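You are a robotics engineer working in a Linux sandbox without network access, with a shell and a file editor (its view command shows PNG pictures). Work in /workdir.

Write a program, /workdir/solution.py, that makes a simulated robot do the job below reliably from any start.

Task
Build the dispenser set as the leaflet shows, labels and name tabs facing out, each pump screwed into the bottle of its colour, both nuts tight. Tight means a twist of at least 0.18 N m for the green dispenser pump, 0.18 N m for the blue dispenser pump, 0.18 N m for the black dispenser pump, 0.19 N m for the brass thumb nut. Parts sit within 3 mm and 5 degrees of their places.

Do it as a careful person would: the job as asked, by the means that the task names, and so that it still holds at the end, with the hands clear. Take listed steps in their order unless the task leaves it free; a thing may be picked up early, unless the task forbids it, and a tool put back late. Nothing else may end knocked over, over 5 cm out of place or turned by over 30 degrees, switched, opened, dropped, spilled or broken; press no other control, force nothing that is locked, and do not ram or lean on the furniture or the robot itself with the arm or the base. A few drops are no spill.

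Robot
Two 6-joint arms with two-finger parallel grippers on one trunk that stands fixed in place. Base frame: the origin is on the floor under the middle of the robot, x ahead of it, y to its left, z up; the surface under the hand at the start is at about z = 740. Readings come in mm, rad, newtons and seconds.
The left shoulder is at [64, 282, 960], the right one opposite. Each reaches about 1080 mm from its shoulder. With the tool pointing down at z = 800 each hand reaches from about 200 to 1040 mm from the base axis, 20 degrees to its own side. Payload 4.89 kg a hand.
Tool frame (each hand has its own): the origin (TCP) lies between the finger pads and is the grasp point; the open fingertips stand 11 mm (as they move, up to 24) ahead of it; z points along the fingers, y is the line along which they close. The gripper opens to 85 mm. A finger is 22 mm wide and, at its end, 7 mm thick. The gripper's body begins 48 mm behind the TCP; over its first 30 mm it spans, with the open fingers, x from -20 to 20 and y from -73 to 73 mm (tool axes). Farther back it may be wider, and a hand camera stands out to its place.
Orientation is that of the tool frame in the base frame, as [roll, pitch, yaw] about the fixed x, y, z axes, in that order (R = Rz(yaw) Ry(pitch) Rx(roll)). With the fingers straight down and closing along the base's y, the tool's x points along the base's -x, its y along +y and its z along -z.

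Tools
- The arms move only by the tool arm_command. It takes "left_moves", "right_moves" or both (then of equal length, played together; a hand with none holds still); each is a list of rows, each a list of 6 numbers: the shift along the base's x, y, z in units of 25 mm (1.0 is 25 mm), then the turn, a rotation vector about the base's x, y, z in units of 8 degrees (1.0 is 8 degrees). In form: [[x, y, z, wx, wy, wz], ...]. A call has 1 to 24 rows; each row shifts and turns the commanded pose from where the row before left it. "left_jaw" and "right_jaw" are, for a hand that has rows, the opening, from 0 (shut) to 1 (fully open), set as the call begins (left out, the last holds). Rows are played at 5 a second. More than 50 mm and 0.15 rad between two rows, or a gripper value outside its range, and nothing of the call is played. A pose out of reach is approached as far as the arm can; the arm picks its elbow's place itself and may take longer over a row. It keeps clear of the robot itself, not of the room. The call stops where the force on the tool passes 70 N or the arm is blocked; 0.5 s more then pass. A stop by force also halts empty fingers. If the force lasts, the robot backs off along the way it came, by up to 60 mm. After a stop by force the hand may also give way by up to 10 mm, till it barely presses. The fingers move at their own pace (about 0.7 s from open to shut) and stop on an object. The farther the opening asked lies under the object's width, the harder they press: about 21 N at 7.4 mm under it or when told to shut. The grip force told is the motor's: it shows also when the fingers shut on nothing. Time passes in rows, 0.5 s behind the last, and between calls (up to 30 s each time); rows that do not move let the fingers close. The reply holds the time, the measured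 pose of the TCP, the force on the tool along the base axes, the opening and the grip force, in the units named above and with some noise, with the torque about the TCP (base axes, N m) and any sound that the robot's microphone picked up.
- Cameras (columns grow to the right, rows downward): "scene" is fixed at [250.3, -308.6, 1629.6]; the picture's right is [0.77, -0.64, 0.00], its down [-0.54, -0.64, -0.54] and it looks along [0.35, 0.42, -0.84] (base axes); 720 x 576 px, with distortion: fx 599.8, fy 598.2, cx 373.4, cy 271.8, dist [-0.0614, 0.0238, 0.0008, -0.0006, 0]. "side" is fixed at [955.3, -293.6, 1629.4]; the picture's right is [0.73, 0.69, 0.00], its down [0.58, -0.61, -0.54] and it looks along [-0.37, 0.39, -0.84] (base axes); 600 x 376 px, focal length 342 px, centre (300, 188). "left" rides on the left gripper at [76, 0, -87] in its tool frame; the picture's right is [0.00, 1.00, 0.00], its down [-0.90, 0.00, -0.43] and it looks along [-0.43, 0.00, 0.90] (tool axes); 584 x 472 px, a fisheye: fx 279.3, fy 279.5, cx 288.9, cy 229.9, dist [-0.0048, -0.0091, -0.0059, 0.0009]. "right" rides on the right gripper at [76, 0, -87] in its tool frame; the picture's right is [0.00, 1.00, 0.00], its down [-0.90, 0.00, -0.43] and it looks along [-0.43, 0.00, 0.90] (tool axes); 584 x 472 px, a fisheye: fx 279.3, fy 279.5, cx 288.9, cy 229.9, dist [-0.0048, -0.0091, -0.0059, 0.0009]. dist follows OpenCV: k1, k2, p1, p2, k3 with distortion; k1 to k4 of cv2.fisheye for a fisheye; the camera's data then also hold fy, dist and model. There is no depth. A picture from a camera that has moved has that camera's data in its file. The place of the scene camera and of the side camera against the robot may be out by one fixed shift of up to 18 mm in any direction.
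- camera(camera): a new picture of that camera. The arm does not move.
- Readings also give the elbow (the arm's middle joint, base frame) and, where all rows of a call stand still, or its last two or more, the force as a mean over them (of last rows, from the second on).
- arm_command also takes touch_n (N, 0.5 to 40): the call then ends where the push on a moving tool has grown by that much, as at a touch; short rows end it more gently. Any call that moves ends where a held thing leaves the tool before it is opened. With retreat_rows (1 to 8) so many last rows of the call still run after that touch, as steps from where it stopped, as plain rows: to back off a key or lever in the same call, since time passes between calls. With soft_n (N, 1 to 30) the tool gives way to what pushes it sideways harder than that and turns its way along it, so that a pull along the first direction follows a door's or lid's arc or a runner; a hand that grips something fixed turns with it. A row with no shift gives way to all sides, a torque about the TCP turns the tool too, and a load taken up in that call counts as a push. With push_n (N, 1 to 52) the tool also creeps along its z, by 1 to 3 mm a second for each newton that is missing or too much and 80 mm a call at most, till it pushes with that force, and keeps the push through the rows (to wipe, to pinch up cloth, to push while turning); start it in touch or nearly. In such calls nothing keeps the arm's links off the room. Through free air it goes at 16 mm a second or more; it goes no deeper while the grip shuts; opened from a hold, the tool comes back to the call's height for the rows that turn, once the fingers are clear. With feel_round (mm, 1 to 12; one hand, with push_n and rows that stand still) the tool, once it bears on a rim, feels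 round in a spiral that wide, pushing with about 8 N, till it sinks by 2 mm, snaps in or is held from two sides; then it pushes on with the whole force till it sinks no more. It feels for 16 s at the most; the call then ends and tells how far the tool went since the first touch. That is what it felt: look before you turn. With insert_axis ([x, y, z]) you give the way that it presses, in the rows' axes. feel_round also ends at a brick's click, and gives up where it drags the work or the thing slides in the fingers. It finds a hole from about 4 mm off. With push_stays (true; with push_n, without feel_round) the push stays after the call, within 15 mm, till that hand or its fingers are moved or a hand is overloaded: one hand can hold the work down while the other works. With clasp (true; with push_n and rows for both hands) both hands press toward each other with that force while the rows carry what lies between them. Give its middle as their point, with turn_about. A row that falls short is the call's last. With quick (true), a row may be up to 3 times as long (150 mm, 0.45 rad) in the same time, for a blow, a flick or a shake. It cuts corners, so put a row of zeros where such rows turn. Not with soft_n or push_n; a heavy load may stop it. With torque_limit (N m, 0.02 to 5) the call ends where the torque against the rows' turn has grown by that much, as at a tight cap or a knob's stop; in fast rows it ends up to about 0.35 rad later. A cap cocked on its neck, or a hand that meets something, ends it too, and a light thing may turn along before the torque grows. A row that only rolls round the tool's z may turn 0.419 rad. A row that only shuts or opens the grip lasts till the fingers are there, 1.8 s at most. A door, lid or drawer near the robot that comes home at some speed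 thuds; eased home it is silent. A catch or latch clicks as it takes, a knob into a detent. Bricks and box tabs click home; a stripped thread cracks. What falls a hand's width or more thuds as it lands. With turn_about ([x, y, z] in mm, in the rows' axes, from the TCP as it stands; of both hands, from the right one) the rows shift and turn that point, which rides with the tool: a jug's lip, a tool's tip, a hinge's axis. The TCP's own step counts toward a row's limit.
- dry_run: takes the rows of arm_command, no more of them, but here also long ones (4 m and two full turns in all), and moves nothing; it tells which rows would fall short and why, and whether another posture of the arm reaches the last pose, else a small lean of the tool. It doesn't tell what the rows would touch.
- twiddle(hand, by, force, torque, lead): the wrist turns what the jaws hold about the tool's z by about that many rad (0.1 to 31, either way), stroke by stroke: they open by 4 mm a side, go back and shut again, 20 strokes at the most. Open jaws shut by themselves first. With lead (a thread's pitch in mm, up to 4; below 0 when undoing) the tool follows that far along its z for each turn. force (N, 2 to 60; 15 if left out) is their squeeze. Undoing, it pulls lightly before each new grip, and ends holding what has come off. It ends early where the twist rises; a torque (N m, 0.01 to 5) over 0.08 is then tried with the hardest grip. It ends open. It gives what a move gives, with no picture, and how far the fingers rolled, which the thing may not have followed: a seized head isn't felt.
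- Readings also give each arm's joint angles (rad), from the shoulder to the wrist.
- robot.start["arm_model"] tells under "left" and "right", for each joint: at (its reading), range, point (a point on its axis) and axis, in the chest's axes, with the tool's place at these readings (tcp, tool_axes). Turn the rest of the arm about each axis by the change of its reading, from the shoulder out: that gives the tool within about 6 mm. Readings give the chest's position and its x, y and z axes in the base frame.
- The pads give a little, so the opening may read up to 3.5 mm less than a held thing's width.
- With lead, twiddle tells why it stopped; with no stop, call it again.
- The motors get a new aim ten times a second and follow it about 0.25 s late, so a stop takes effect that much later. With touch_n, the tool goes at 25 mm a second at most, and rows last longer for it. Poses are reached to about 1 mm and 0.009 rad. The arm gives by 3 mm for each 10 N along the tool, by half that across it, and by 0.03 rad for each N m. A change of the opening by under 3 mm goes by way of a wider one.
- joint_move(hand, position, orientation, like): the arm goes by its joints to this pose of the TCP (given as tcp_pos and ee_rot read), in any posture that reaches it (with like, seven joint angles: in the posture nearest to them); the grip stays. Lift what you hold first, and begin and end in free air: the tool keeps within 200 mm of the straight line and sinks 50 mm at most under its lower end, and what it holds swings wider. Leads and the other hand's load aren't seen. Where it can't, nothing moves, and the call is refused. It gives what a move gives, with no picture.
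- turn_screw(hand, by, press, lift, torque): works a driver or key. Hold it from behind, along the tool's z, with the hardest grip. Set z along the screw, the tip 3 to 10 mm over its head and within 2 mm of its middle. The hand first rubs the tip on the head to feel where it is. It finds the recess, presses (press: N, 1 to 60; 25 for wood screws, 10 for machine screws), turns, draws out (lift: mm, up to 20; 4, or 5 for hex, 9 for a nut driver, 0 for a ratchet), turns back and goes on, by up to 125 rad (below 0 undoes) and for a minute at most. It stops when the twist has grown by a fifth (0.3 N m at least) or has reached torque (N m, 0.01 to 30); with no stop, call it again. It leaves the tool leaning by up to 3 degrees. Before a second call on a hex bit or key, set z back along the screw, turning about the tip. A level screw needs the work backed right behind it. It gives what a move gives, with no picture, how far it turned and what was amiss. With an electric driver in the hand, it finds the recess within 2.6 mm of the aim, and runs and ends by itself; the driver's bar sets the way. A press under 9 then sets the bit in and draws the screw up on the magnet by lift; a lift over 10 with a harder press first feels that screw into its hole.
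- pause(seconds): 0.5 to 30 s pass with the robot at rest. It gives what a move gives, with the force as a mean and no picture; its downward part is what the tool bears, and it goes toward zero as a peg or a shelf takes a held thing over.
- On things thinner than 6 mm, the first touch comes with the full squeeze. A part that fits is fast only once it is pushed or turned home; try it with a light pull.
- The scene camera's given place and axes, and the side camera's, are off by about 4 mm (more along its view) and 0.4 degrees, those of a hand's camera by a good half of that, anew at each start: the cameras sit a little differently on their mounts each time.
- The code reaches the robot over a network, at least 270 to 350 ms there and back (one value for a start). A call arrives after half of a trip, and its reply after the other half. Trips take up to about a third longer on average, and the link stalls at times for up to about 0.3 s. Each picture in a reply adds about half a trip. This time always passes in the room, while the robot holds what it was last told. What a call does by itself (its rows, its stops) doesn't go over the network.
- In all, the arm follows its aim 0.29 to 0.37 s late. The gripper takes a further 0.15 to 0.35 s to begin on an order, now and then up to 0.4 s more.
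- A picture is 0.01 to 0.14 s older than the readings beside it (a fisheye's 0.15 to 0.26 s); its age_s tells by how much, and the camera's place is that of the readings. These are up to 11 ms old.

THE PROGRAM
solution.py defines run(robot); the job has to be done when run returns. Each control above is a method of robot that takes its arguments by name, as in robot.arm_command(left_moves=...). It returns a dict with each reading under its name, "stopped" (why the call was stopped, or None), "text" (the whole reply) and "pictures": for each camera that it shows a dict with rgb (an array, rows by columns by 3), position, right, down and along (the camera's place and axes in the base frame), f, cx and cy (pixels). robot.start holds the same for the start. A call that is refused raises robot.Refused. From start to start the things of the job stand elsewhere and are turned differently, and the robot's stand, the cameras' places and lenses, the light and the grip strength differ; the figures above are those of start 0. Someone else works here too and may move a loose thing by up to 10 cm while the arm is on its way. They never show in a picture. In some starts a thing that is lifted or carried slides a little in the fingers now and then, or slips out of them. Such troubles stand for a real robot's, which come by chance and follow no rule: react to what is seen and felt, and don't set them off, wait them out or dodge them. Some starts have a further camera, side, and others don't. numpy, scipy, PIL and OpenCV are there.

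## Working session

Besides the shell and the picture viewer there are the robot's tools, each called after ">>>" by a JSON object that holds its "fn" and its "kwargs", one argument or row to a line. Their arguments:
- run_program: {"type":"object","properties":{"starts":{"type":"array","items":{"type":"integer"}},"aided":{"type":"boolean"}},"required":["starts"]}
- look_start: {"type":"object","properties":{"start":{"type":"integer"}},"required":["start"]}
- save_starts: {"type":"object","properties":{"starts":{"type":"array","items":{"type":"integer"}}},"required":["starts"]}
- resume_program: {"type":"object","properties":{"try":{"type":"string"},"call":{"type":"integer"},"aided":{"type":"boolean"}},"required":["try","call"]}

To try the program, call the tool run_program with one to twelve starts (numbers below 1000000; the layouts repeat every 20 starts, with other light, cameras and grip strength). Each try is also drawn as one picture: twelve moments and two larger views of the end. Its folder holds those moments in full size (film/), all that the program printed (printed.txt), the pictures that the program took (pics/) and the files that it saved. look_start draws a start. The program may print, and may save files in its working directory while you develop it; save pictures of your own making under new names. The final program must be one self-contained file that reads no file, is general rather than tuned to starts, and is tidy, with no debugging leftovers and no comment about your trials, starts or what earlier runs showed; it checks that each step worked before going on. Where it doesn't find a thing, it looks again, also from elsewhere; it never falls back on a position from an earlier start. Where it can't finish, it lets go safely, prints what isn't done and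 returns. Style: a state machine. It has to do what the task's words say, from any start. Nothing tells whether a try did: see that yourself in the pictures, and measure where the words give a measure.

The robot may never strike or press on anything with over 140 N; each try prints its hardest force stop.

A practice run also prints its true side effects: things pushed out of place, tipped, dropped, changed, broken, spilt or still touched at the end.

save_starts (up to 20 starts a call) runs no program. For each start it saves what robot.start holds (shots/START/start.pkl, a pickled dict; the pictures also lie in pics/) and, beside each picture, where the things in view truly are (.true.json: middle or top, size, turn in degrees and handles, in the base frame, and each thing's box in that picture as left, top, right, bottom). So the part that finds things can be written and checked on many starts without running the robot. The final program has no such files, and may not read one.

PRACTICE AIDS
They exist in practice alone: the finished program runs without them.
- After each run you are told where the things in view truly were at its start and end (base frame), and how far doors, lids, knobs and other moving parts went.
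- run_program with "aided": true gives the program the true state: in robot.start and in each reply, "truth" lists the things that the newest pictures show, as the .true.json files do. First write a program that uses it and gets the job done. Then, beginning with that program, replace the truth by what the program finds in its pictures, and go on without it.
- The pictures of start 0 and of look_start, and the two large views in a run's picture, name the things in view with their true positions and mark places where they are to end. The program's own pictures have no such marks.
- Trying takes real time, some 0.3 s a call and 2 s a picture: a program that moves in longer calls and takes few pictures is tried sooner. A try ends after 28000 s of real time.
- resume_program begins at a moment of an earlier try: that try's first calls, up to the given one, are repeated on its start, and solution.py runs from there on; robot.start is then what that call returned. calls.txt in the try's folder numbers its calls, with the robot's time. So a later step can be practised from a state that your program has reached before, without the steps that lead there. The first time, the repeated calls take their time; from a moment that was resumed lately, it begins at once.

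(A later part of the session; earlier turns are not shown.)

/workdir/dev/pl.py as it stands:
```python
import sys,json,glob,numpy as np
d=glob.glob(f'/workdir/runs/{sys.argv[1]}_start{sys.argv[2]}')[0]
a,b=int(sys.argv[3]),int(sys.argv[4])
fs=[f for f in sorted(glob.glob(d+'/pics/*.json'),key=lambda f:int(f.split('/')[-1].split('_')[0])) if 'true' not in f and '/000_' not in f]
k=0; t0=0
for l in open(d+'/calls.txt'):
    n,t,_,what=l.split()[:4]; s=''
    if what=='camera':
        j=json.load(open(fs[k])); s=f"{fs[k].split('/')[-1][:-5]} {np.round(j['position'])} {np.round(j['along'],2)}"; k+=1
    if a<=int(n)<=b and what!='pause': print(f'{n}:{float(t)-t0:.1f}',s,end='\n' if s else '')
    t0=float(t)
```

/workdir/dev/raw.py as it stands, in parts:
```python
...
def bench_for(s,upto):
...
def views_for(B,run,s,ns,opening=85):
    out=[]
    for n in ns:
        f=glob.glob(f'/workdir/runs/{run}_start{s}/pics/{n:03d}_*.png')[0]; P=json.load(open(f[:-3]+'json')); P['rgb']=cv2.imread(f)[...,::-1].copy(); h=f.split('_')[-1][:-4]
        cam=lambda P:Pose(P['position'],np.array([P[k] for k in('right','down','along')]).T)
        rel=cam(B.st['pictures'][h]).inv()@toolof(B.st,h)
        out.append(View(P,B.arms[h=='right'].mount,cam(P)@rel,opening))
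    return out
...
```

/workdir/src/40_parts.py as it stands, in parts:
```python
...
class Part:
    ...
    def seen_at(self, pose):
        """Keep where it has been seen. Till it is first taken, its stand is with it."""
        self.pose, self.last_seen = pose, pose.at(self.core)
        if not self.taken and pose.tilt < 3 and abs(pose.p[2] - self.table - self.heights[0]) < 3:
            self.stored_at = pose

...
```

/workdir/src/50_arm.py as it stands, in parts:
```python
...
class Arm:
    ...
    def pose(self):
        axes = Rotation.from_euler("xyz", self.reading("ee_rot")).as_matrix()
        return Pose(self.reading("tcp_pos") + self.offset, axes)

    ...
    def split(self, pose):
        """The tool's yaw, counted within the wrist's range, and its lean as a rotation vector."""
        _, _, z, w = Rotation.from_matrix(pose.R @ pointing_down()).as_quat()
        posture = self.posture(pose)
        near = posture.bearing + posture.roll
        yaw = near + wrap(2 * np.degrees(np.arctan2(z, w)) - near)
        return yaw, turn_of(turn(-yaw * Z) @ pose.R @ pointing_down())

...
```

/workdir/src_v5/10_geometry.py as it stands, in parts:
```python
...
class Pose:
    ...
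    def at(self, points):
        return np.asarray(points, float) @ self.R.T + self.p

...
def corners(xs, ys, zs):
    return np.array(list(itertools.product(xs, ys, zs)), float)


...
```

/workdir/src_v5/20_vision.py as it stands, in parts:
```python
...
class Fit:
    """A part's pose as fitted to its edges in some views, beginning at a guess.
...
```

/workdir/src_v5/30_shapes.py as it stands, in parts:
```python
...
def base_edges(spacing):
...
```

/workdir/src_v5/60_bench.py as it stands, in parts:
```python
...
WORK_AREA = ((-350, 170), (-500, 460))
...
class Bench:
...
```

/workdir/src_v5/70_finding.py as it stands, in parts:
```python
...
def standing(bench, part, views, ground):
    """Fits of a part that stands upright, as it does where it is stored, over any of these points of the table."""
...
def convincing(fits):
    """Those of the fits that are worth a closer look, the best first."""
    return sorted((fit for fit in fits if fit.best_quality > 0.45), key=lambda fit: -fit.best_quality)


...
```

View /workdir/v/a.png

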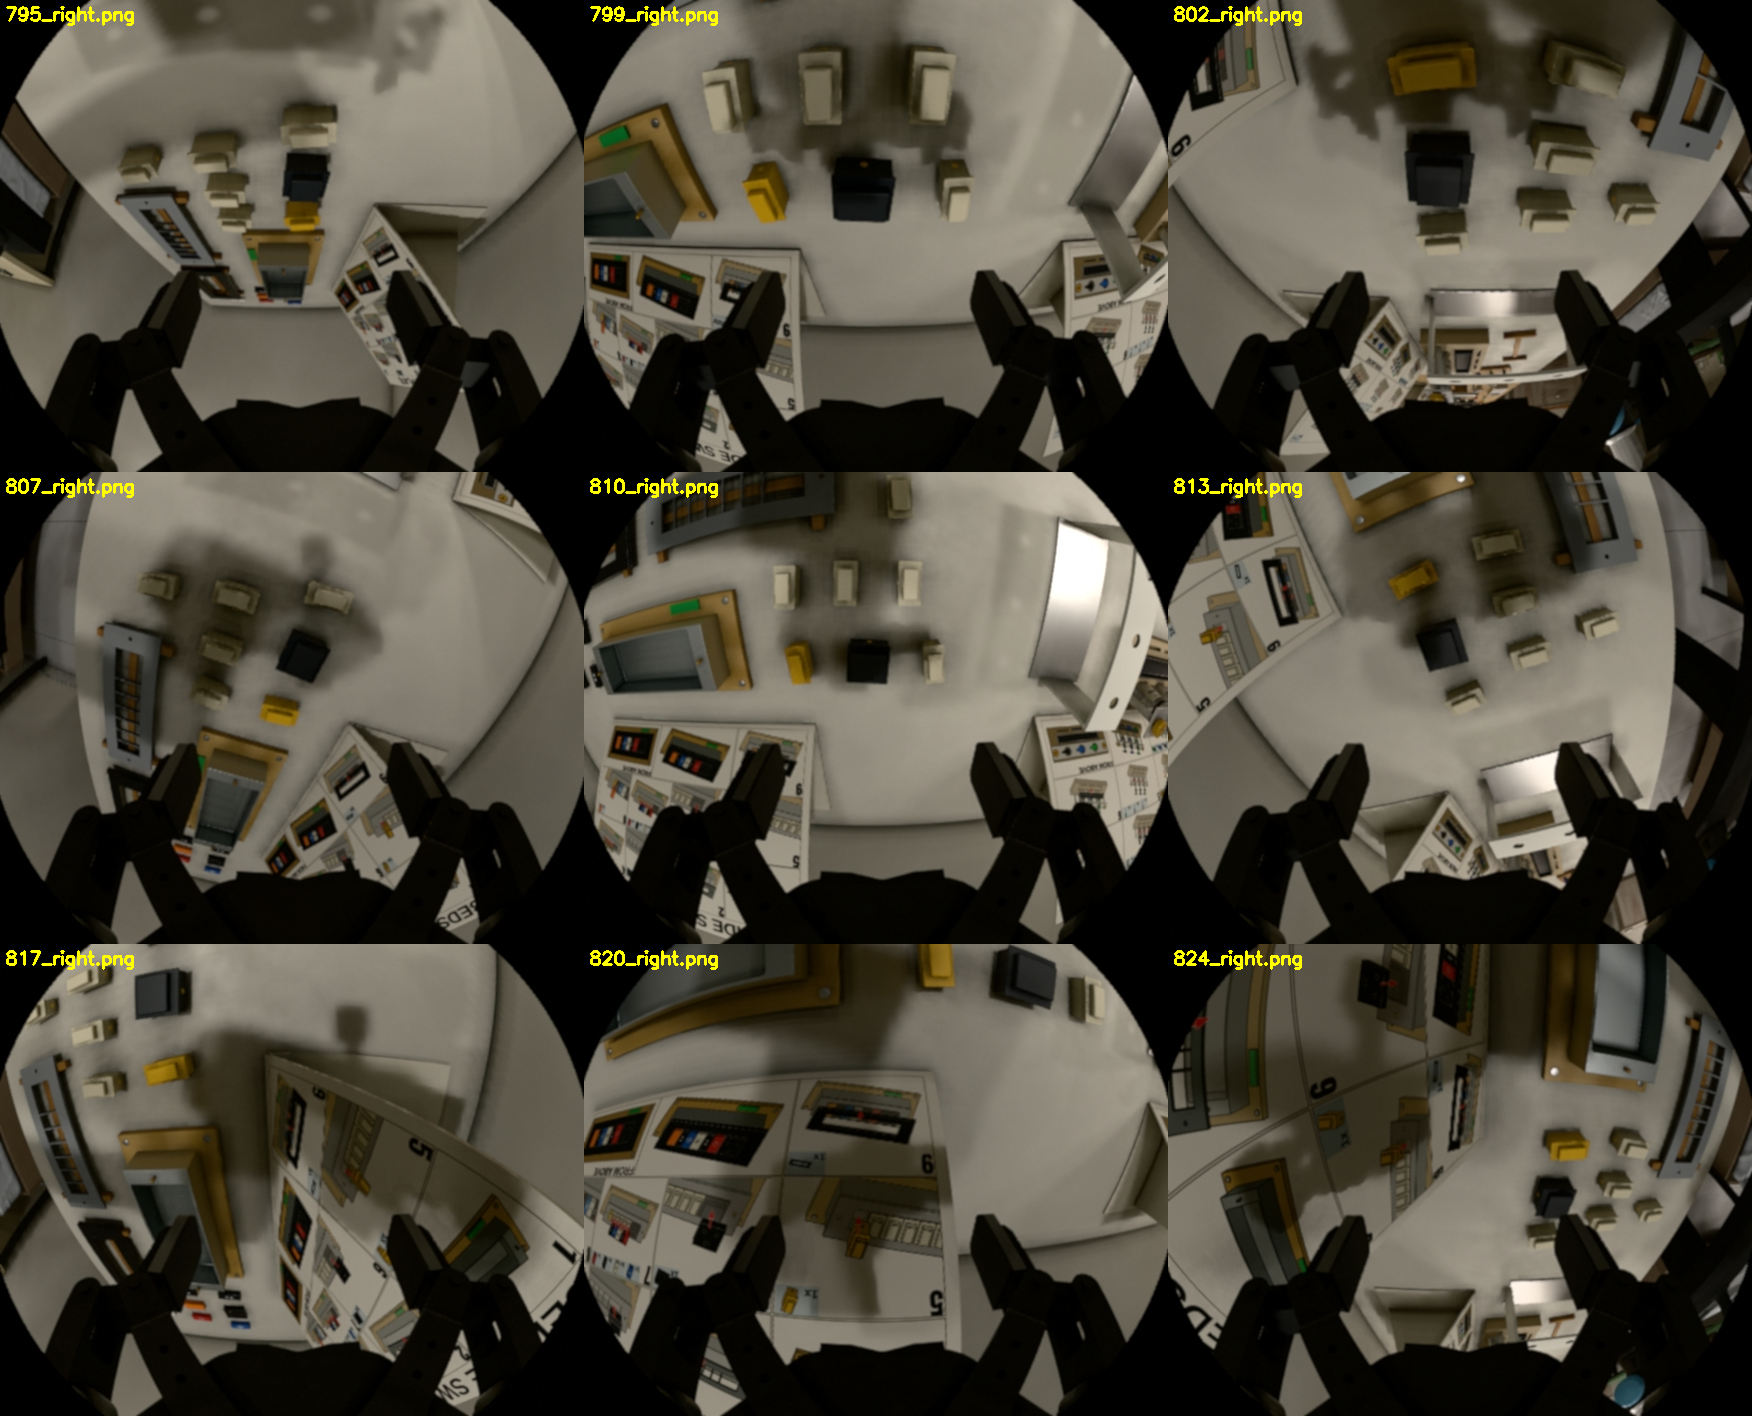

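```bash
cd /workdir; python3 dev/pl.py 025 806 640 790 | grep -E "left|right" | sed 's/.* \([0-9]*_[a-z]* \)/\1/' | head -50; python3 dev/pl.py 025 806 0 70 | grep -E "left|right" | sed 's/.* \([0-9]*_[a-z]* \)/\1/' | head -22;  python3 dev/pl.py 025 804 0 70 | grep -E "left|right" | sed 's/.* \([0-9]*_[a-z]* \)/\1/' | head -22
```

```text
706_left [640.  98. 969.] [ 0.51 -0.51 -0.69]
709_left [624.   1. 938.] [ 0.71  0.   -0.7 ]
713_left [641. -97. 970.] [ 0.51  0.51 -0.7 ]
719_right [ 744. -321.  978.] [ 0.   -0.77 -0.64]
723_right [ 626. -501. 1018.] [ 0.58 -0.   -0.82]
726_right [ 744. -620. 1018.] [ 0.    0.58 -0.82]
730_right [ 706. -400. 1033.] [ 0.19 -0.51 -0.84]
733_right [ 635. -501. 1033.] [ 0.54 -0.   -0.84]
736_right [ 708. -603. 1033.] [ 0.19  0.5  -0.84]
740_right [ 877. -532. 1007.] [ 0.   -0.58 -0.82]
743_right [ 795. -631.  970.] [ 0.58 -0.   -0.81]
747_right [ 879. -732. 1006.] [ 0.    0.58 -0.81]
758_right [ 876. -544. 1001.] [ 0.   -0.58 -0.82]
761_right [ 793. -643.  965.] [ 0.58 -0.   -0.82]
765_right [ 876. -745. 1001.] [ 0.    0.58 -0.82]
768_right [ 758. -632.  894.] [ 0.8 -0.  -0.6]
777_right [ 880. -529. 1003.] [ 0.   -0.58 -0.81]
780_right [ 797. -629.  966.] [ 0.58 -0.   -0.81]
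785_right [ 881. -731. 1003.] [ 0.    0.58 -0.81]
789_right [ 895. -656.  962.] [ 0.05  0.12 -0.99]
800_right [ 885. -528. 1004.] [ 0.   -0.58 -0.81]
803_right [ 802. -630.  967.] [ 0.58 -0.01 -0.82]
807_right [ 885. -732. 1002.] [ 0.    0.58 -0.81]
813_right [ 889. -547. 1000.] [ 0.01 -0.58 -0.81]
816_right [ 805. -646.  964.] [ 0.58 -0.   -0.81]
821_right [ 890. -748. 1001.] [ 0.    0.58 -0.82]
835_right [ 891. -532. 1005.] [ 0.   -0.58 -0.82]
838_right [ 808. -631.  968.] [ 0.58 -0.   -0.81]
842_right [ 890. -733. 1004.] [ 0.01  0.58 -0.81]
848_right [ 855. -541. 1003.] [ 0.23 -0.53 -0.82]
851_right [ 811. -634.  968.] [ 0.58 -0.   -0.81]
002_left [ 580.  278. 1121.] [ 0.43 -0.   -0.9 ]
004_right [ 446. -203. 1140.] [ 0.43 -0.   -0.9 ]
009_right [ 619. -396. 1070.] [ 0.4   0.14 -0.9 ]
013_right [ 486. -257. 1059.] [ 0.43 -0.   -0.9 ]
017_right [ 513.    4. 1039.] [ 0.43 -0.   -0.9 ]
022_right [ 681. -167. 1054.] [ 0.2  -0.55 -0.81]
026_right [ 679.   -5. 1043.] [ 0.47 -0.33 -0.81]
029_right [646.   2. 956.] [ 0.77 -0.   -0.64]
034_right [717.  76. 908.] [ 0.12 -0.42 -0.9 ]
038_right [662.   3. 906.] [ 0.43 -0.01 -0.9 ]
042_right [718. -71. 907.] [ 0.11  0.42 -0.9 ]
049_left [ 492.  302. 1032.] [ 0.79 -0.   -0.61]
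053_left [ 670.  378. 1040.] [-0.54 -0.55 -0.64]
058_left [ 542.   99. 1033.] [ 0.21  0.77 -0.61]
062_left [ 755.  112. 1033.] [ 0.07  0.79 -0.61]
066_left [ 680.   11. 1043.] [ 0.47  0.33 -0.82]
070_left [648.   2. 956.] [ 0.77  0.   -0.64]
074_left [717. -71. 907.] [ 0.12  0.42 -0.9 ]
077_left [661.   2. 906.] [ 0.43 -0.   -0.9 ]
081_left [718.  75. 907.] [ 0.11 -0.42 -0.9 ]
086_left [712. 429. 977.] [ 0.   -0.77 -0.64]
090_left [585. 301. 976.] [ 0.77 -0.   -0.64]
002_left [ 495.  373. 1115.] [ 0.43  0.   -0.9 ]
004_right [ 480.  -69. 1108.] [ 0.43  0.   -0.9 ]
009_right [ 519. -297. 1068.] [ 0.4   0.15 -0.9 ]
013_right [ 386. -159. 1058.] [ 0.43  0.01 -0.9 ]
017_right [ 410.  101. 1039.] [ 0.43 -0.   -0.9 ]
022_right [ 582.  -66. 1054.] [ 0.2  -0.55 -0.81]
026_right [ 579.   97. 1043.] [ 0.48 -0.33 -0.81]
029_right [546. 100. 958.] [ 0.77  0.   -0.64]
034_right [612. 177. 906.] [ 0.11 -0.42 -0.9 ]
038_right [559. 103. 907.] [ 0.43  0.   -0.9 ]
042_right [616.  29. 907.] [ 0.11  0.42 -0.9 ]
049_left [ 390.  401. 1034.] [ 0.79  0.01 -0.61]
053_left [ 565.  479. 1040.] [-0.54 -0.55 -0.64]
058_left [ 436.  199. 1033.] [ 0.2   0.77 -0.61]
062_left [ 653.  214. 1032.] [ 0.06  0.79 -0.61]
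066_left [ 576.  112. 1041.] [ 0.48  0.33 -0.81]
070_left [544. 102. 956.] [ 0.77  0.01 -0.63]
074_left [618.  30. 908.] [ 0.11  0.42 -0.9 ]
077_left [559. 102. 906.] [ 0.43  0.   -0.9 ]
081_left [616. 176. 906.] [ 0.11 -0.42 -0.9 ]
086_left [420. 575. 976.] [-0.   -0.77 -0.64]
090_left [293. 449. 976.] [ 0.77  0.   -0.64]
```

```bash
cd /workdir; cat src/60_bench*.py
```

```text
# --------------------------------------------------------------------------
# The bench: what stands where, and how a hand gets past it
# --------------------------------------------------------------------------

# way_in: from the grasp to where the hand comes down, if it has to go the rest along its fingers.
Transfer = namedtuple("Transfer", "arm grasp source target cost way_in")
Drag = namedtuple("Drag", "arm tool shift")

LETTING_GO = 6
ARMS_APART = 40
YAWS = (-90, -135, -45, 180, 0, 135, 45, 90)

# In the base's frame: the table, the base, its posts, the wall, and the neighbours' things on both sides.
TABLE = Solid(2000, 2000, (-100, 0))
PLINTH = (Solid((-92, -65), 146, (0, BASE_TOP)), Solid((-65, -29), 146, (0, 26)), Solid((-29, 32), 146, (0, BASE_TOP)),
          Solid((-65, -29), (-146, -111), (0, BASE_TOP)), Solid((-65, -29), (111, 146), (0, BASE_TOP)))
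FIXTURES = (TABLE, *PLINTH,
            *(Solid(radius, radius, (0, top), radius, level(0, y, 0))
              for y in (-POST_Y, POST_Y) for radius, top in ((6, 114), (3, 130))),
            Solid((300, 500), 2000, 2000),
            Solid((-150, 300), (480, 2000), (0, 110)), Solid((-250, 300), (-2000, -490), (0, 40)))
WORK_AREA = ((-350, 170), (-500, 460))
WELL_ON_THE_TABLE = Solid((-270, 60), (-420, 380), 1000)

# Sideways shifts by which a way may leave its start, and from which it may come to its end.
DEPARTURES = (-70 * X, -140 * X, -210 * X, 110 * Y, -110 * Y)
ARRIVALS = (-70 * X, -140 * X, 110 * Y, -110 * Y, 110 * (Y - X), 110 * (-Y - X))


def quarter_turns(pose):
    """How often a part has to be tipped to get on its feet."""
    return int((pose.tilt + 70) // 90)


def stairs(arm, track, raised, toll, most):
    """A level track, stepping over what is in its way, and its toll. None if it is blocked or too dear."""
    last, total = raised(track[0]) or track[0], 0.0
    way = [last]
    for a, b in zip(track, track[1:]):
        for pose in arm.line(a, b, 75):
            pose = raised(pose.at_height(max(last.p[2] - 40, a.p[2])))
            if not pose or total > most:
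                return None
            if -1 < last.p[2] - pose.p[2] < 30:
                pose = pose.at_height(last.p[2])
            else:
                way += [min(last, pose, key=lambda end: end.p[2]).at_height(end.p[2]) for end in (last, pose)]
            last, total = pose, total + toll(pose) * length(last.step_to(pose))
        way.append(b.at_height(last.p[2]))
    return (way, total) if total < most else None


class Bench:
    def __init__(self, base, arms):
        self.base, self.arms = base, arms
        self.table = base.p[2]
        self.parts = leaflet_parts(base)
        self.fixtures = [solid.moved(base) for solid in FIXTURES]
        self.strays = []

    def move_base(self, base):
        """The base has slid, and with it the goals and all that sits in them. Gives that motion."""
        motion, self.base = base @ self.base.inv(), base
        self.fixtures = [solid.moved(base) for solid in FIXTURES]
        for part in self.parts:
            part.goal = motion @ part.goal
            if part.seated:
                part.pose = motion @ part.pose
        return motion

    def partner(self, part, kind):
        return next(other for other in self.parts if isinstance(other, kind) and other.colour == part.colour)

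    def leaflets(self):
        """Where leaflets may lean behind the base: not where a part has been seen, nor before one."""
        frame = self.base @ Pose([82, 0, 0], turn(30 * Y))
        places = [self.base.inv().at(part.stored_at.p) for part in self.parts if part.stored_at]
        gaps, front = [y for x, y, _ in places if x > 85], -4
        for points in ((frame.inv() @ part.pose).at(part.skin) for part in self.parts if part.taken and part.pose):
            if points[:, 0].max() < 45:
                front = max(front, points[:, 0].max())
            else:
                gaps.append(points[:, 1].mean())
        cuts = [-900] + [y + side for y in sorted(gaps) for side in (-85, 85)] + [900]
        spans = (span for span in zip(cuts[::2], cuts[1::2]) if span[0] < span[1])
        return [Solid((front, 150), span, (0, 320), 0, frame) for span in spans]

    def solids(self, *without, in_its_turn=False):
        """All that is in the way but for some parts, now or when the turn of the first of them has come."""
        solids = self.fixtures + self.leaflets() + self.strays
        built = self.parts[:self.parts.index(without[0])] if in_its_turn else ()
        for part in self.parts:
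            pose = part.goal if part in built and not part.seated else part.pose
            if part.stored_at:
                solids += [solid.moved(part.stored_at) for solid in part.stand]
            if pose and part not in without:
                solids += part.solids_at(pose)
        return solids

    def decoys(self, part):
        """The solids of the other parts that are of this one's colour all over."""
        return [solid.moved(other.pose) for other in self.parts for solid in other.solids
                if other.pose and other is not part and other.colour == part.colour and not isinstance(other, Bottle)]

    def room(self, arm, tool, hand, solids, enough):
        """How far an arm, with these balls for its hand, keeps off the solids and the other arm."""
        other = self.arms[arm is self.arms[0]]
        limbs, hand = arm.limbs(tool), np.c_[tool.at(hand[:, :3]), hand[:, 3]]
        own = np.vstack([limbs, balls(hand[::20, :3], 20)])
        foreign = np.vstack([other.limbs(other.parking), balls([other.parking.at(-80 * Z)], 125)])
        apart = (length(own[:, None, :3] - foreign[:, :3]) - own[:, 3:] - foreign[:, 3]).min()
        return min(apart - ARMS_APART, clearance(hand, solids, enough), clearance(limbs[11:], solids, enough))

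    def can_descend(self, arm, tool, opening, rise, solids):
        """Whether the hand can come down to a pose from that far above it."""
        poses = (backed_off(tool, z) for z in np.linspace(0, rise, int(rise / 15) + 2))
        return (arm.reaches(tool) and arm.reaches(backed_off(tool, rise))
                and all(self.room(arm, pose, hand_balls(opening), solids, 1.0) >= 0 for pose in poses))

    def hazard(self, point, solids):
        """How bad it would be to lose a load at a point: it is best carried low, over the open table."""
        local = self.base.inv().at(point)
        free = max(clearance(balls([[*point[:2], self.table + BASE_TOP]], 0), solids, 30), 0)
        return (local[2] + 20) * (3 - free / 15 + np.clip(WELL_ON_THE_TABLE.distance(local) / 10, 0, 20))

    def route(self, arm, target, hand, solids, lowest, toll=lambda pose: 0):
        """Poses to move through to a target, on the clear way whose poses cost the least toll."""
        start = arm.aim.at_height(max(arm.aim.p[2], lowest))
        end = target.at_height(start.p[2])
        firsts, lasts = ([pose, *filter(arm.reaches, map(pose.shifted, shifts))]
                         for pose, shifts in ((start, DEPARTURES), (end, ARRIVALS)))

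        def raised(pose, wanted):
            """The pose, as much higher as it needs to keep off things. Near the way's ends less room will do."""
            for height in np.arange(pose.p[2], max(pose.p[2], self.table + 380) + 1, 20):
                pose = pose.at_height(height)
                ends = (tool.at_height(max(tool.p[2], height)) for tool in (start, target))
                needed = min(wanted, *(0.3 * length(pose.step_to(tool)) for tool in ends))
                if self.room(arm, arm.within_reach(pose), hand, solids, wanted) >= needed:
                    return pose
            return None

        for wanted in (14.0, 7.0, 2.0):
            best, least, lift = None, np.inf, functools.partial(raised, wanted=wanted)
            for first, last in itertools.product(firsts, lasts):
                if least > 0:
                    best, least = stairs(arm, [start, first, last, end], lift, toll, least) or (best, least)
            if best:
                return best + [target]
        raise Setback(f"the {arm.side} hand has no clear way")

    def lookout(self, arm, point, distance, bearing, slant, screens):
        """A free pose from which a point is seen about as asked, past the screens, and how much was conceded."""
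        solids, choices = self.solids(), []
        headings = (bearing, 0.75 * bearing, 0.5 * bearing, bearing + 35, bearing - 35)
        slants = (slant, slant + 12, slant - 15, slant + 25)
        for (i, bearing), (j, slant), k in itertools.product(enumerate(headings), enumerate(slants), range(3)):
            tool = viewpoint(point, distance + 40 * k, bearing, slant)
            line = balls(np.linspace(point, tool.at(CAMERA), 30)[3:], 9)
            choices.append((6 * i + 3 * j + k + 35 * (clearance(line, screens, 0) < 0), tool))
        for conceded, tool in sorted(choices, key=lambda choice: choice[0]):
            if arm.reaches(tool) and self.room(arm, tool, hand_balls(85), solids, 15) >= 15:
                return tool, conceded
        return None, 70

    @staticmethod
    def spun(arm, part, pose, grasp):
        """A pose in all the spins in which the arm reaches that grasp, after their strain; the easiest first."""
        poses = [pose @ level(0, 0, 0, spin) for spin in part.spins]
        ways = [(arm.strain(pose @ grasp.pose), pose) for pose in poses]
        return sorted((way for way in ways if way[0] < np.inf), key=lambda way: way[0])

    @staticmethod
    def way_out(part, pose, solids):
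        """The least shift along its tube after which a fallen pump can be lifted straight up."""
        if isinstance(part, Pump) and pose.tilt > 3:
            points, lifts = pose.at(part.skin[::2]), np.outer(np.arange(20, 130, 5), Z)
            untouched = [solid for solid in solids if solid.distance(points).min() > -3]
            for draw in sorted(range(-120 * (pose.tilt > 80), 141, 20), key=abs):
                shift = np.maximum(draw * pose.R[:, 2], [-np.inf, -np.inf, 0.15 * abs(draw)])
                drawn, lifted = (balls((points + way[:, None]).reshape(-1, 3), 0)
                                 for way in (np.linspace(0, shift, 8), shift + lifts))
                if clearance(lifted, solids, 3) >= 3 and clearance(drawn, untouched, 0) > -4:
                    return shift
        return np.zeros(3)

    def reachable(self, part, pose, grasps):
        """For each grasp and arm, the takes of a part from a pose that are within reach. They have no target yet."""
        for grasp, arm in itertools.product(grasps, self.arms):
            yield [Transfer(arm, grasp, source, None, grasp.cost + strain + 20 * part.failures(source @ grasp.pose),
                            np.zeros(3)) for strain, source in self.spun(arm, part, pose, grasp)]

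    def takes(self, part, pose, grasps, solids):
        """The takes in which the hand comes down on a part from above."""
        around, way_out = solids + part.solids_at(pose), self.way_out(part, pose, solids)
        for takes in self.reachable(part, pose, grasps):
            for take in takes:
                tool = take.source @ take.grasp.pose
                if (self.can_descend(take.arm, tool, take.grasp.opening, part.lift + 40, around)
                        and all(self.can_put(take.arm, part, tool.shifted(share * way_out), take.grasp.width, solids)
                                for share in (1, 0.5) if way_out.any())):
                    yield take
                    break

    def tight_takes(self, part, solids):
        """The takes in which the hand goes into a tight spot along its fingers, brushing past things if need be."""
        around = solids + part.solids_at(part.pose)
        for take in itertools.chain(*self.reachable(part, part.pose, part.grasps + part.rescues_at(part.pose))):
            tool, hand = take.source @ take.grasp.pose, hand_balls(take.grasp.opening)
            way_in = -50 * tool.R[:, 2]
            gaps = (self.room(take.arm, tool.shifted(share * way_in), hand, around, 1) for share in (0, 0.2, 0.4, 0.7))
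            gaps = list(itertools.takewhile(lambda gap: gap > -2.5, gaps))
            if len(gaps) == 4 and self.can_descend(take.arm, tool.shifted(way_in), take.grasp.opening, 90, around):
                yield take._replace(cost=take.cost - 30 * min(gaps), way_in=way_in)

    def can_put(self, arm, part, tool, width, solids):
        return self.can_descend(arm, tool.shifted(2.5 * Z), width + LETTING_GO, max(part.lift + 7, 55), solids)

    def transfer(self, part, takes, target, solids):
        """The easiest way to bring a part to a target with one of these takes, or None."""
        ways = [take._replace(target=end, cost=take.cost + strain)
                for take in takes for strain, end in self.spun(take.arm, part, target, take.grasp)]
        return next((way for way in sorted(ways, key=lambda way: way.cost)
                     if self.can_put(way.arm, part, way.target @ way.grasp.pose, way.grasp.width, solids)), None)

    def delivery(self, part, pose):
        """The way to take an upright part, in its turn, straight to the set, or None."""
        solids = self.solids(part, in_its_turn=True)
        takes = self.takes(part, pose, part.grasps, solids) if pose.tilt < 3 else ()
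        return self.transfer(part, takes, part.set_on, solids)

    def free_spots(self, part, attitudes, step):
        """Poses of a part on the open table, with its axes in any of these attitudes; from the middle outwards."""
        solids = self.solids(part)[1:]
        for point, axes in itertools.product(disc(-200 * X, 400, step), attitudes):
            spot = Pose(point, axes) @ Pose(-part.skin.mean(0) * Z)
            spot = self.base @ spot.shifted(-part.bottom(spot) * Z)
            points = spot.at(part.skin[::3])
            on_the_table = -270 < point[0] < 0 and self.base.inv().at(points)[:, 0].min() > -300
            if on_the_table and clearance(balls(points, 0), solids, 22) >= 22:
                yield spot

    def spare_spots(self, part, quarters):
        """Poses in which a part can be set down for a while, tipped over by so many quarter turns.

        A tab is stood so that its name can be seen, which alone tells its top.
        """
        if part.stored_at and not quarters and not self.strays and isinstance(part, (Bar, Pump)):
            step = 20 if isinstance(part, Pump) else 180
            yield from (part.stored_at.turned(yaw * Z) for yaw in sorted(range(-180, 180, step), key=abs))
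        yaws = YAWS[:8 if quarters == 1 else 5 if isinstance(part, Tab) else max(8 // len(part.spins), 1)]
        tips = (90, -90) if quarters == 1 and len(part.spins) == 1 else [90 * quarters]
        if quarters or not isinstance(part, Pump):
            attitudes = [turn(yaw * Z) @ turn(tip * X) for yaw in yaws for tip in tips]
            yield from self.free_spots(part, attitudes, 45 if quarters else 30)

    def stopover(self, part, takes, most):
        """The way, with one of these takes, to a spare spot from which the part gets on: to the set, or by
        at most so many quarter turns to its feet. None if there is none."""
        for quarters in range(most + 1) if takes else ():
            ways = self.transfers(part, takes, self.spare_spots(part, quarters))
            for way in itertools.islice(ways, 10 if quarters else 40):
                beside = (way.target.turned(3 * side * Z, way.target.at(part.middle)).shifted(3 * side * (X + Y))
                          for side in (-1, 1))
                if all(self.detour(part, pose, quarters - 1) if quarters else self.delivery(part, pose)
                       for pose in beside):
                    return way
        return None

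    def transfers(self, part, takes, spots):
        """The ways, with one of these takes, to the first of the spots."""
        solids = self.solids(part)
        return filter(None, (self.transfer(part, takes, spot, solids) for spot in itertools.islice(spots, 96)))

    def into_the_open(self, part, pose, takes):
        """The way, with one of these takes, to a stopover, or else to put the part on a free spot as it lies."""
        spots = self.free_spots(part, [turn((yaw + 90) * Z) @ pose.R for yaw in YAWS], 45)
        return self.stopover(part, takes, max(quarter_turns(pose), 1)) or next(self.transfers(part, takes, spots), None)

    def detour(self, part, pose, most=None):
        """The way to take a part from a pose to a stopover, or None."""
        most = quarter_turns(pose) if most is None else most
        solids = self.solids(part)
        return (self.stopover(part, list(self.takes(part, pose, part.grasps, solids)), most)
                or self.stopover(part, list(self.takes(part, pose, part.rescues_at(pose), solids)), most))

    def extraction(self, part):
        """The way to draw a part out of a tight spot, or None."""
        return self.into_the_open(part, part.pose, list(self.tight_takes(part, self.solids(part))))

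    @staticmethod
    def can_slide(points, track, solids, play):
        """Whether a part's points get through these shifts, given so much play to either side of each solid."""
        swept = (points[::2] + 2 * Z + track[:, None]).reshape(-1, 3)
        lanes = [balls(swept + side * np.cross(Z, unit(track[0])), 0) for side in (-play, play)]
        return all(any(clearance(lane, [solid], 0) > -0.5 for lane in lanes) for solid in solids)

    def drags(self, part):
        """The ways to drag a lying part under shut fingers to where it can be taken, the clear and short ones first."""
        solids, points = self.solids(part), part.pose.at(part.skin)
        back = points[points[:, 2] > points[:, 2].max() - 2]
        for play, distance, bearing in itertools.product((3, 18), (20, 40, 70, 120, 180, 260), range(0, 360, 30)):
            way = turn(bearing * Z) @ self.base.R[:, 0]
            track = np.linspace(distance * way, 0, distance // 6)
            end = part.pose.shifted(0.8 * track[0])
            on_the_table = self.base.inv().at(end.at(part.core))[0] > -250
            if not on_the_table or not self.can_slide(points, track[:-1], solids[1:], play):
                continue
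            spots = back.mean(0) + np.outer((0, 0.7), ((back - back.mean(0)) @ way).max() * way)
            tools = [pinch(spot, -abs(lean) / 5, heading(way) + yaw, lean, 0, 0).pose
                     for lean in (0, 12, -12, 25, -25) for spot in spots for yaw in range(0, 360, 90)]
            drag = next((Drag(arm, tool, track[0]) for tool in tools for arm in self.arms
                         if all(self.can_descend(arm, tool.shifted(step), 0, 75, solids) for step in track)), None)
            if drag and any(self.takes(part, end, part.grasps + part.rescues_at(end), solids)):
                yield drag

    def would_be_hemmed_in(self, part):
        """Whether a part has to be moved aside before the parts ahead of it go in."""
        return bool(part.pose and not part.seated
                    and not any(self.takes(part, part.pose, part.grasps, self.solids(part, in_its_turn=True)))
                    and self.detour(part, part.pose))

    def mark_hindrance(self, part):
        """See whether a loose part that can be moved aside keeps the hands from this one."""
        for other in self.parts:
            if other is not part and other.pose and not other.seated and length(other.pose.p - part.pose.p) < 200:
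                takes = self.takes(part, part.pose, part.grasps + part.rescues_at(part.pose), self.solids(part, other))
                if any(takes) and self.detour(other, other.pose):
                    other.in_the_way = True
                    return
```

```bash
cd /workdir; export OMP_NUM_THREADS=1 OPENBLAS_NUM_THREADS=1; cat dev/plan20.py | head -30; cat > dev/sv.py <<'E'
from raw import *
import sys
def survey_views(B,run,s):
    d=f'/workdir/runs/{run}_start{s}'
    fs=[f for f in sorted(glob.glob(d+'/pics/*.png')) if '/000_' not in f]
    ns=sorted(int(f.split('/')[-1].split('_')[0]) for f in fs)
    k=0
    side=lambda n:glob.glob(f'{d}/pics/{n:03d}_*.png')[0].split('_')[-1][:-4]
    while not(side(ns[k])=='right' and side(ns[k+1])=='right' and side(ns[k+8])=='right' and side(ns[k+9])=='left'): k+=1
    r=ns[k:k+9]; l=ns[k+9:k+18]
    views=views_for(B,run,s,r[:4]+l[:4]); bv=views_for(B,run,s,r[4:]+l[4:],0)
    fit=Fit(base_edges(5), B.base, bv+views, [10, 10, 10, 0, 0, 5], (8, 6, 4, 3, 2, 2), mounts=[a.mount for a in B.arms])
    return views,fit,r[:4]+l[:4]
if __name__=='__main__':
  for s in map(int,sys.argv[2:]):
    T=bench_for(s,0)
    views,fit,ns=survey_views(T,sys.argv[1],s); print(s,fit.pose,fit.quality,ns)
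    B=Bench(fit.pose,T.arms)
    for part,t in zip(B.parts,T.parts):
        ground = B.base.at(corners(*(np.arange(*span, part.grain) for span in WORK_AREA), [0]))
        fits = sorted(standing(B, part, views, ground),key=lambda f:-f.best_quality)
        print(part.name,t.pose.p.round(),[(f.pose.p.round().tolist(),round(f.best_quality,2),round(f.quality,2)) for f in fits if f.best_quality>.3])
        if convincing(fits): part.seen_at(fits[0].pose)
E
cd dev; python3 sv.py 025 804 806
```

```text
from t10 import *
NM={'body wash bottle':'green bottle','conditioner bottle':'blue bottle','lotion bottle':'black bottle'}
def myname(n): return NM.get(n,n.replace('dispenser ',''))
def tpose(t):
    z=t['foot_top_z'][0]+(108 if 'pump' in t['name'] else 0); return level(t['centre'][0],t['centre'][1],z,t['yaw'])
if __name__=='__main__':
  for s in (range(20) if len(sys.argv)<2 else map(int,sys.argv[1:])):
    st=pickle.load(open(f'shots/{s}/start.pkl','rb'))
    class R: start=st
    A=[Arm(R,h) for h in('left','right')]
    for a,sg in zip(A,(1,-1)): a.aim=Pose([380,600*sg,1080],pointing_down())
    B=Bench(level(*BS[s],740),A); T=truth(s); nuts=[t for t in T if 'nut' in t['name']]; nuts.sort(key=lambda t:np.hypot(t['centre'][0]-60,t['centre'][1]-420))
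    for p in B.parts:
        t=nuts.pop(0) if isinstance(p,Nut) else [t for t in T if myname(t['name'])==p.name][0]
        p.pose=p.stored_at=tpose(t)
    out=[];t0=time.time()
    for p in B.parts:
        tr=B.transfer(p,p.pose,[p.goal.turned(y*Z) for y in p.yaws],p.entry)
        out.append(p.name.split()[-1][:3]+':'+('----' if not tr else f"{tr.arm.side[0].upper()}{tr.grasp.cost:.0f}"))
        p.pose=p.goal
    print(s,*out,round(time.time()-t0,1))
804 [684.7, 100.2, 739.1] yaw -0.1 tilt 0.0 0.909907879079167 [9, 13, 17, 22, 49, 53, 58, 62]
black bottle [420. 447. 740.] [([420.0, 447.0, 739.0], np.float64(0.81), np.float64(0.78)), ([417.0, 166.0, 739.0], np.float64(0.33), np.float64(0.31))]
blue bottle [753. 424. 740.] [([754.0, 424.0, 739.0], np.float64(0.83), np.float64(0.81)), ([754.0, 423.0, 739.0], np.float64(0.81), np.float64(0.78))]
green bottle [666. 340. 740.] [([667.0, 339.0, 739.0], np.float64(0.82), np.float64(0.79)), ([666.0, 335.0, 739.0], np.float64(0.67), np.float64(0.53))]
locking bar [515.  91. 754.] [([515.0, 91.0, 753.0], np.float64(0.93), np.float64(0.88)), ([505.0, 163.0, 753.0], np.float64(0.73), np.float64(0.65)), ([525.0, 20.0, 753.0], np.float64(0.69), np.float64(0.65)), ([790.0, -81.0, 739.0], np.float64(0.56), np.float64(0.44)), ([696.0, 88.0, 753.0], np.float64(0.52), np.float64(0.45)), ([397.0, 37.0, 739.0], np.float64(0.39), np.float64(0.34)), ([701.0, 141.0, 739.0], np.float64(0.39), np.float64(0.35)), ([416.0, 156.0, 739.0], np.float64(0.34), np.float64(0.31))]
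left nut [424. -52. 740.] [([394.0, -112.0, 739.0], np.float64(1.0), np.float64(0.91)), ([423.0, -52.0, 739.0], np.float64(0.93), np.float64(0.79))]
right nut [ 395. -112.  740.] [([423.0, -52.0, 739.0], np.float64(0.93), np.float64(0.79))]
black pump [ 582. -155.  855.] [([581.0, -155.0, 854.0], np.float64(0.91), np.float64(0.85))]
blue pump [ 512. -152.  855.] [([511.0, -152.0, 854.0], np.float64(0.83), np.float64(0.79))]
green pump [ 652. -158.  855.] [([651.0, -158.0, 854.0], np.float64(0.65), np.float64(0.77))]
drip trough [412. 132. 740.] [([412.0, 132.0, 739.0], np.float64(1.0), np.float64(0.97)), ([406.0, 71.0, 739.0], np.float64(0.73), np.float64(0.67)), ([417.0, 186.0, 739.0], np.float64(0.72), np.float64(0.66)), ([421.0, 227.0, 739.0], np.float64(0.59), np.float64(0.52))]
black name tab [508. 342. 745.] [([644.0, -403.0, 739.0], np.float64(0.63), np.float64(0.61)), ([508.0, 342.0, 744.0], np.float64(0.62), np.float64(0.5)), ([643.0, -402.0, 744.0], np.float64(0.52), np.float64(0.51)), ([509.0, 345.0, 739.0], np.float64(0.51), np.float64(0.34)), ([652.0, -390.0, 744.0], np.float64(0.48), np.float64(0.48)), ([663.0, -392.0, 739.0], np.float64(0.46), np.float64(0.46)), ([775.0, -101.0, 744.0], np.float64(0.43), np.float64(0.33)), ([771.0, -107.0, 739.0], np.float64(0.37), np.float64(0.24))]
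blue name tab [585. 361. 745.] [([585.0, 361.0, 744.0], np.float64(0.99), np.float64(0.92)), ([585.0, 361.0, 739.0], np.float64(0.86), np.float64(0.45)), ([581.0, 377.0, 744.0], np.float64(0.66), np.float64(0.52)), ([581.0, 378.0, 739.0], np.float64(0.64), np.float64(0.27)), ([590.0, 341.0, 744.0], np.float64(0.57), np.float64(0.48)), ([591.0, 338.0, 739.0], np.float64(0.54), np.float64(0.22))]
green name tab [546. 351. 745.] [([547.0, 351.0, 744.0], np.float64(0.88), np.float64(0.74)), ([545.0, 351.0, 739.0], np.float64(0.67), np.float64(0.34)), ([542.0, 368.0, 744.0], np.float64(0.5), np.float64(0.37)), ([541.0, 368.0, 739.0], np.float64(0.49), np.float64(0.2)), ([551.0, 334.0, 744.0], np.float64(0.46), np.float64(0.37)), ([550.0, 332.0, 739.0], np.float64(0.44), np.float64(0.18))]
806 [785.1, 0.2, 739.3] yaw -0.0 tilt 0.0 0.932673808900141 [9, 13, 17, 22, 49, 53, 58, 62]
black bottle [712. 301. 740.] [([712.0, 301.0, 739.0], np.float64(0.74), np.float64(0.64)), ([839.0, -178.0, 739.0], np.float64(0.31), np.float64(0.33))]
blue bottle [818. 329. 740.] [([818.0, 329.0, 739.0], np.float64(0.77), np.float64(0.77)), ([823.0, 325.0, 739.0], np.float64(0.66), np.float64(0.62))]
green bottle [485. 267. 740.] [([485.0, 267.0, 739.0], np.float64(0.85), np.float64(0.8)), ([489.0, 269.0, 739.0], np.float64(0.72), np.float64(0.52)), ([847.0, -240.0, 739.0], np.float64(0.31), np.float64(0.21))]
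locking bar [641. -31. 754.] [([641.0, -31.0, 753.0], np.float64(0.94), np.float64(0.92)), ([644.0, -103.0, 753.0], np.float64(0.71), np.float64(0.68)), ([638.0, 41.0, 753.0], np.float64(0.69), np.float64(0.66)), ([929.0, -135.0, 739.0], np.float64(0.57), np.float64(0.5)), ([917.0, -100.0, 739.0], np.float64(0.56), np.float64(0.49)), ([797.0, -12.0, 753.0], np.float64(0.52), np.float64(0.46)), ([801.0, 41.0, 739.0], np.float64(0.39), np.float64(0.37)), ([804.0, -31.0, 739.0], np.float64(0.38), np.float64(0.36))]
left nut [ 508. -219.  740.] [([527.0, -278.0, 739.0], np.float64(1.0), np.float64(0.99)), ([508.0, -219.0, 739.0], np.float64(1.0), np.float64(1.0))]
right nut [ 527. -278.  740.] [([508.0, -219.0, 739.0], np.float64(1.0), np.float64(1.0))]
black pump [ 725. -275.  855.] [([725.0, -275.0, 854.0], np.float64(0.92), np.float64(0.9))]
blue pump [ 655. -275.  855.] [([655.0, -275.0, 854.0], np.float64(0.93), np.float64(0.88))]
green pump [ 795. -275.  855.] [([795.0, -275.0, 854.0], np.float64(0.89), np.float64(0.88))]
drip trough [568.   1. 740.] [([568.0, 1.0, 739.0], np.float64(1.0), np.float64(0.99)), ([568.0, 28.0, 739.0], np.float64(0.8), np.float64(0.79)), ([567.0, -34.0, 739.0], np.float64(0.77), np.float64(0.75)), ([569.0, 66.0, 739.0], np.float64(0.64), np.float64(0.63))]
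black name tab [667. 213. 745.] [([744.0, -501.0, 744.0], np.float64(0.55), np.float64(0.52)), ([666.0, 213.0, 744.0], np.float64(0.54), np.float64(0.38)), ([745.0, -503.0, 739.0], np.float64(0.54), np.float64(0.53)), ([754.0, -489.0, 744.0], np.float64(0.53), np.float64(0.53)), ([763.0, -492.0, 739.0], np.float64(0.48), np.float64(0.48)), ([894.0, -157.0, 739.0], np.float64(0.48), np.float64(0.37)), ([669.0, 217.0, 739.0], np.float64(0.43), np.float64(0.27)), ([563.0, -27.0, 744.0], np.float64(0.33), np.float64(0.21))]
blue name tab [747. 210. 745.] [([747.0, 210.0, 744.0], np.float64(0.89), np.float64(0.76)), ([746.0, 196.0, 744.0], np.float64(0.6), np.float64(0.48)), ([747.0, 229.0, 744.0], np.float64(0.51), np.float64(0.4)), ([748.0, 209.0, 739.0], np.float64(0.4), np.float64(0.29))]
green name tab [707. 212. 745.] [([707.0, 212.0, 744.0], np.float64(0.86), np.float64(0.74)), ([707.0, 226.0, 744.0], np.float64(0.5), np.float64(0.4)), ([706.0, 190.0, 744.0], np.float64(0.47), np.float64(0.38)), ([710.0, 210.0, 739.0], np.float64(0.46), np.float64(0.32)), ([710.0, 187.0, 739.0], np.float64(0.35), np.float64(0.24))]
```

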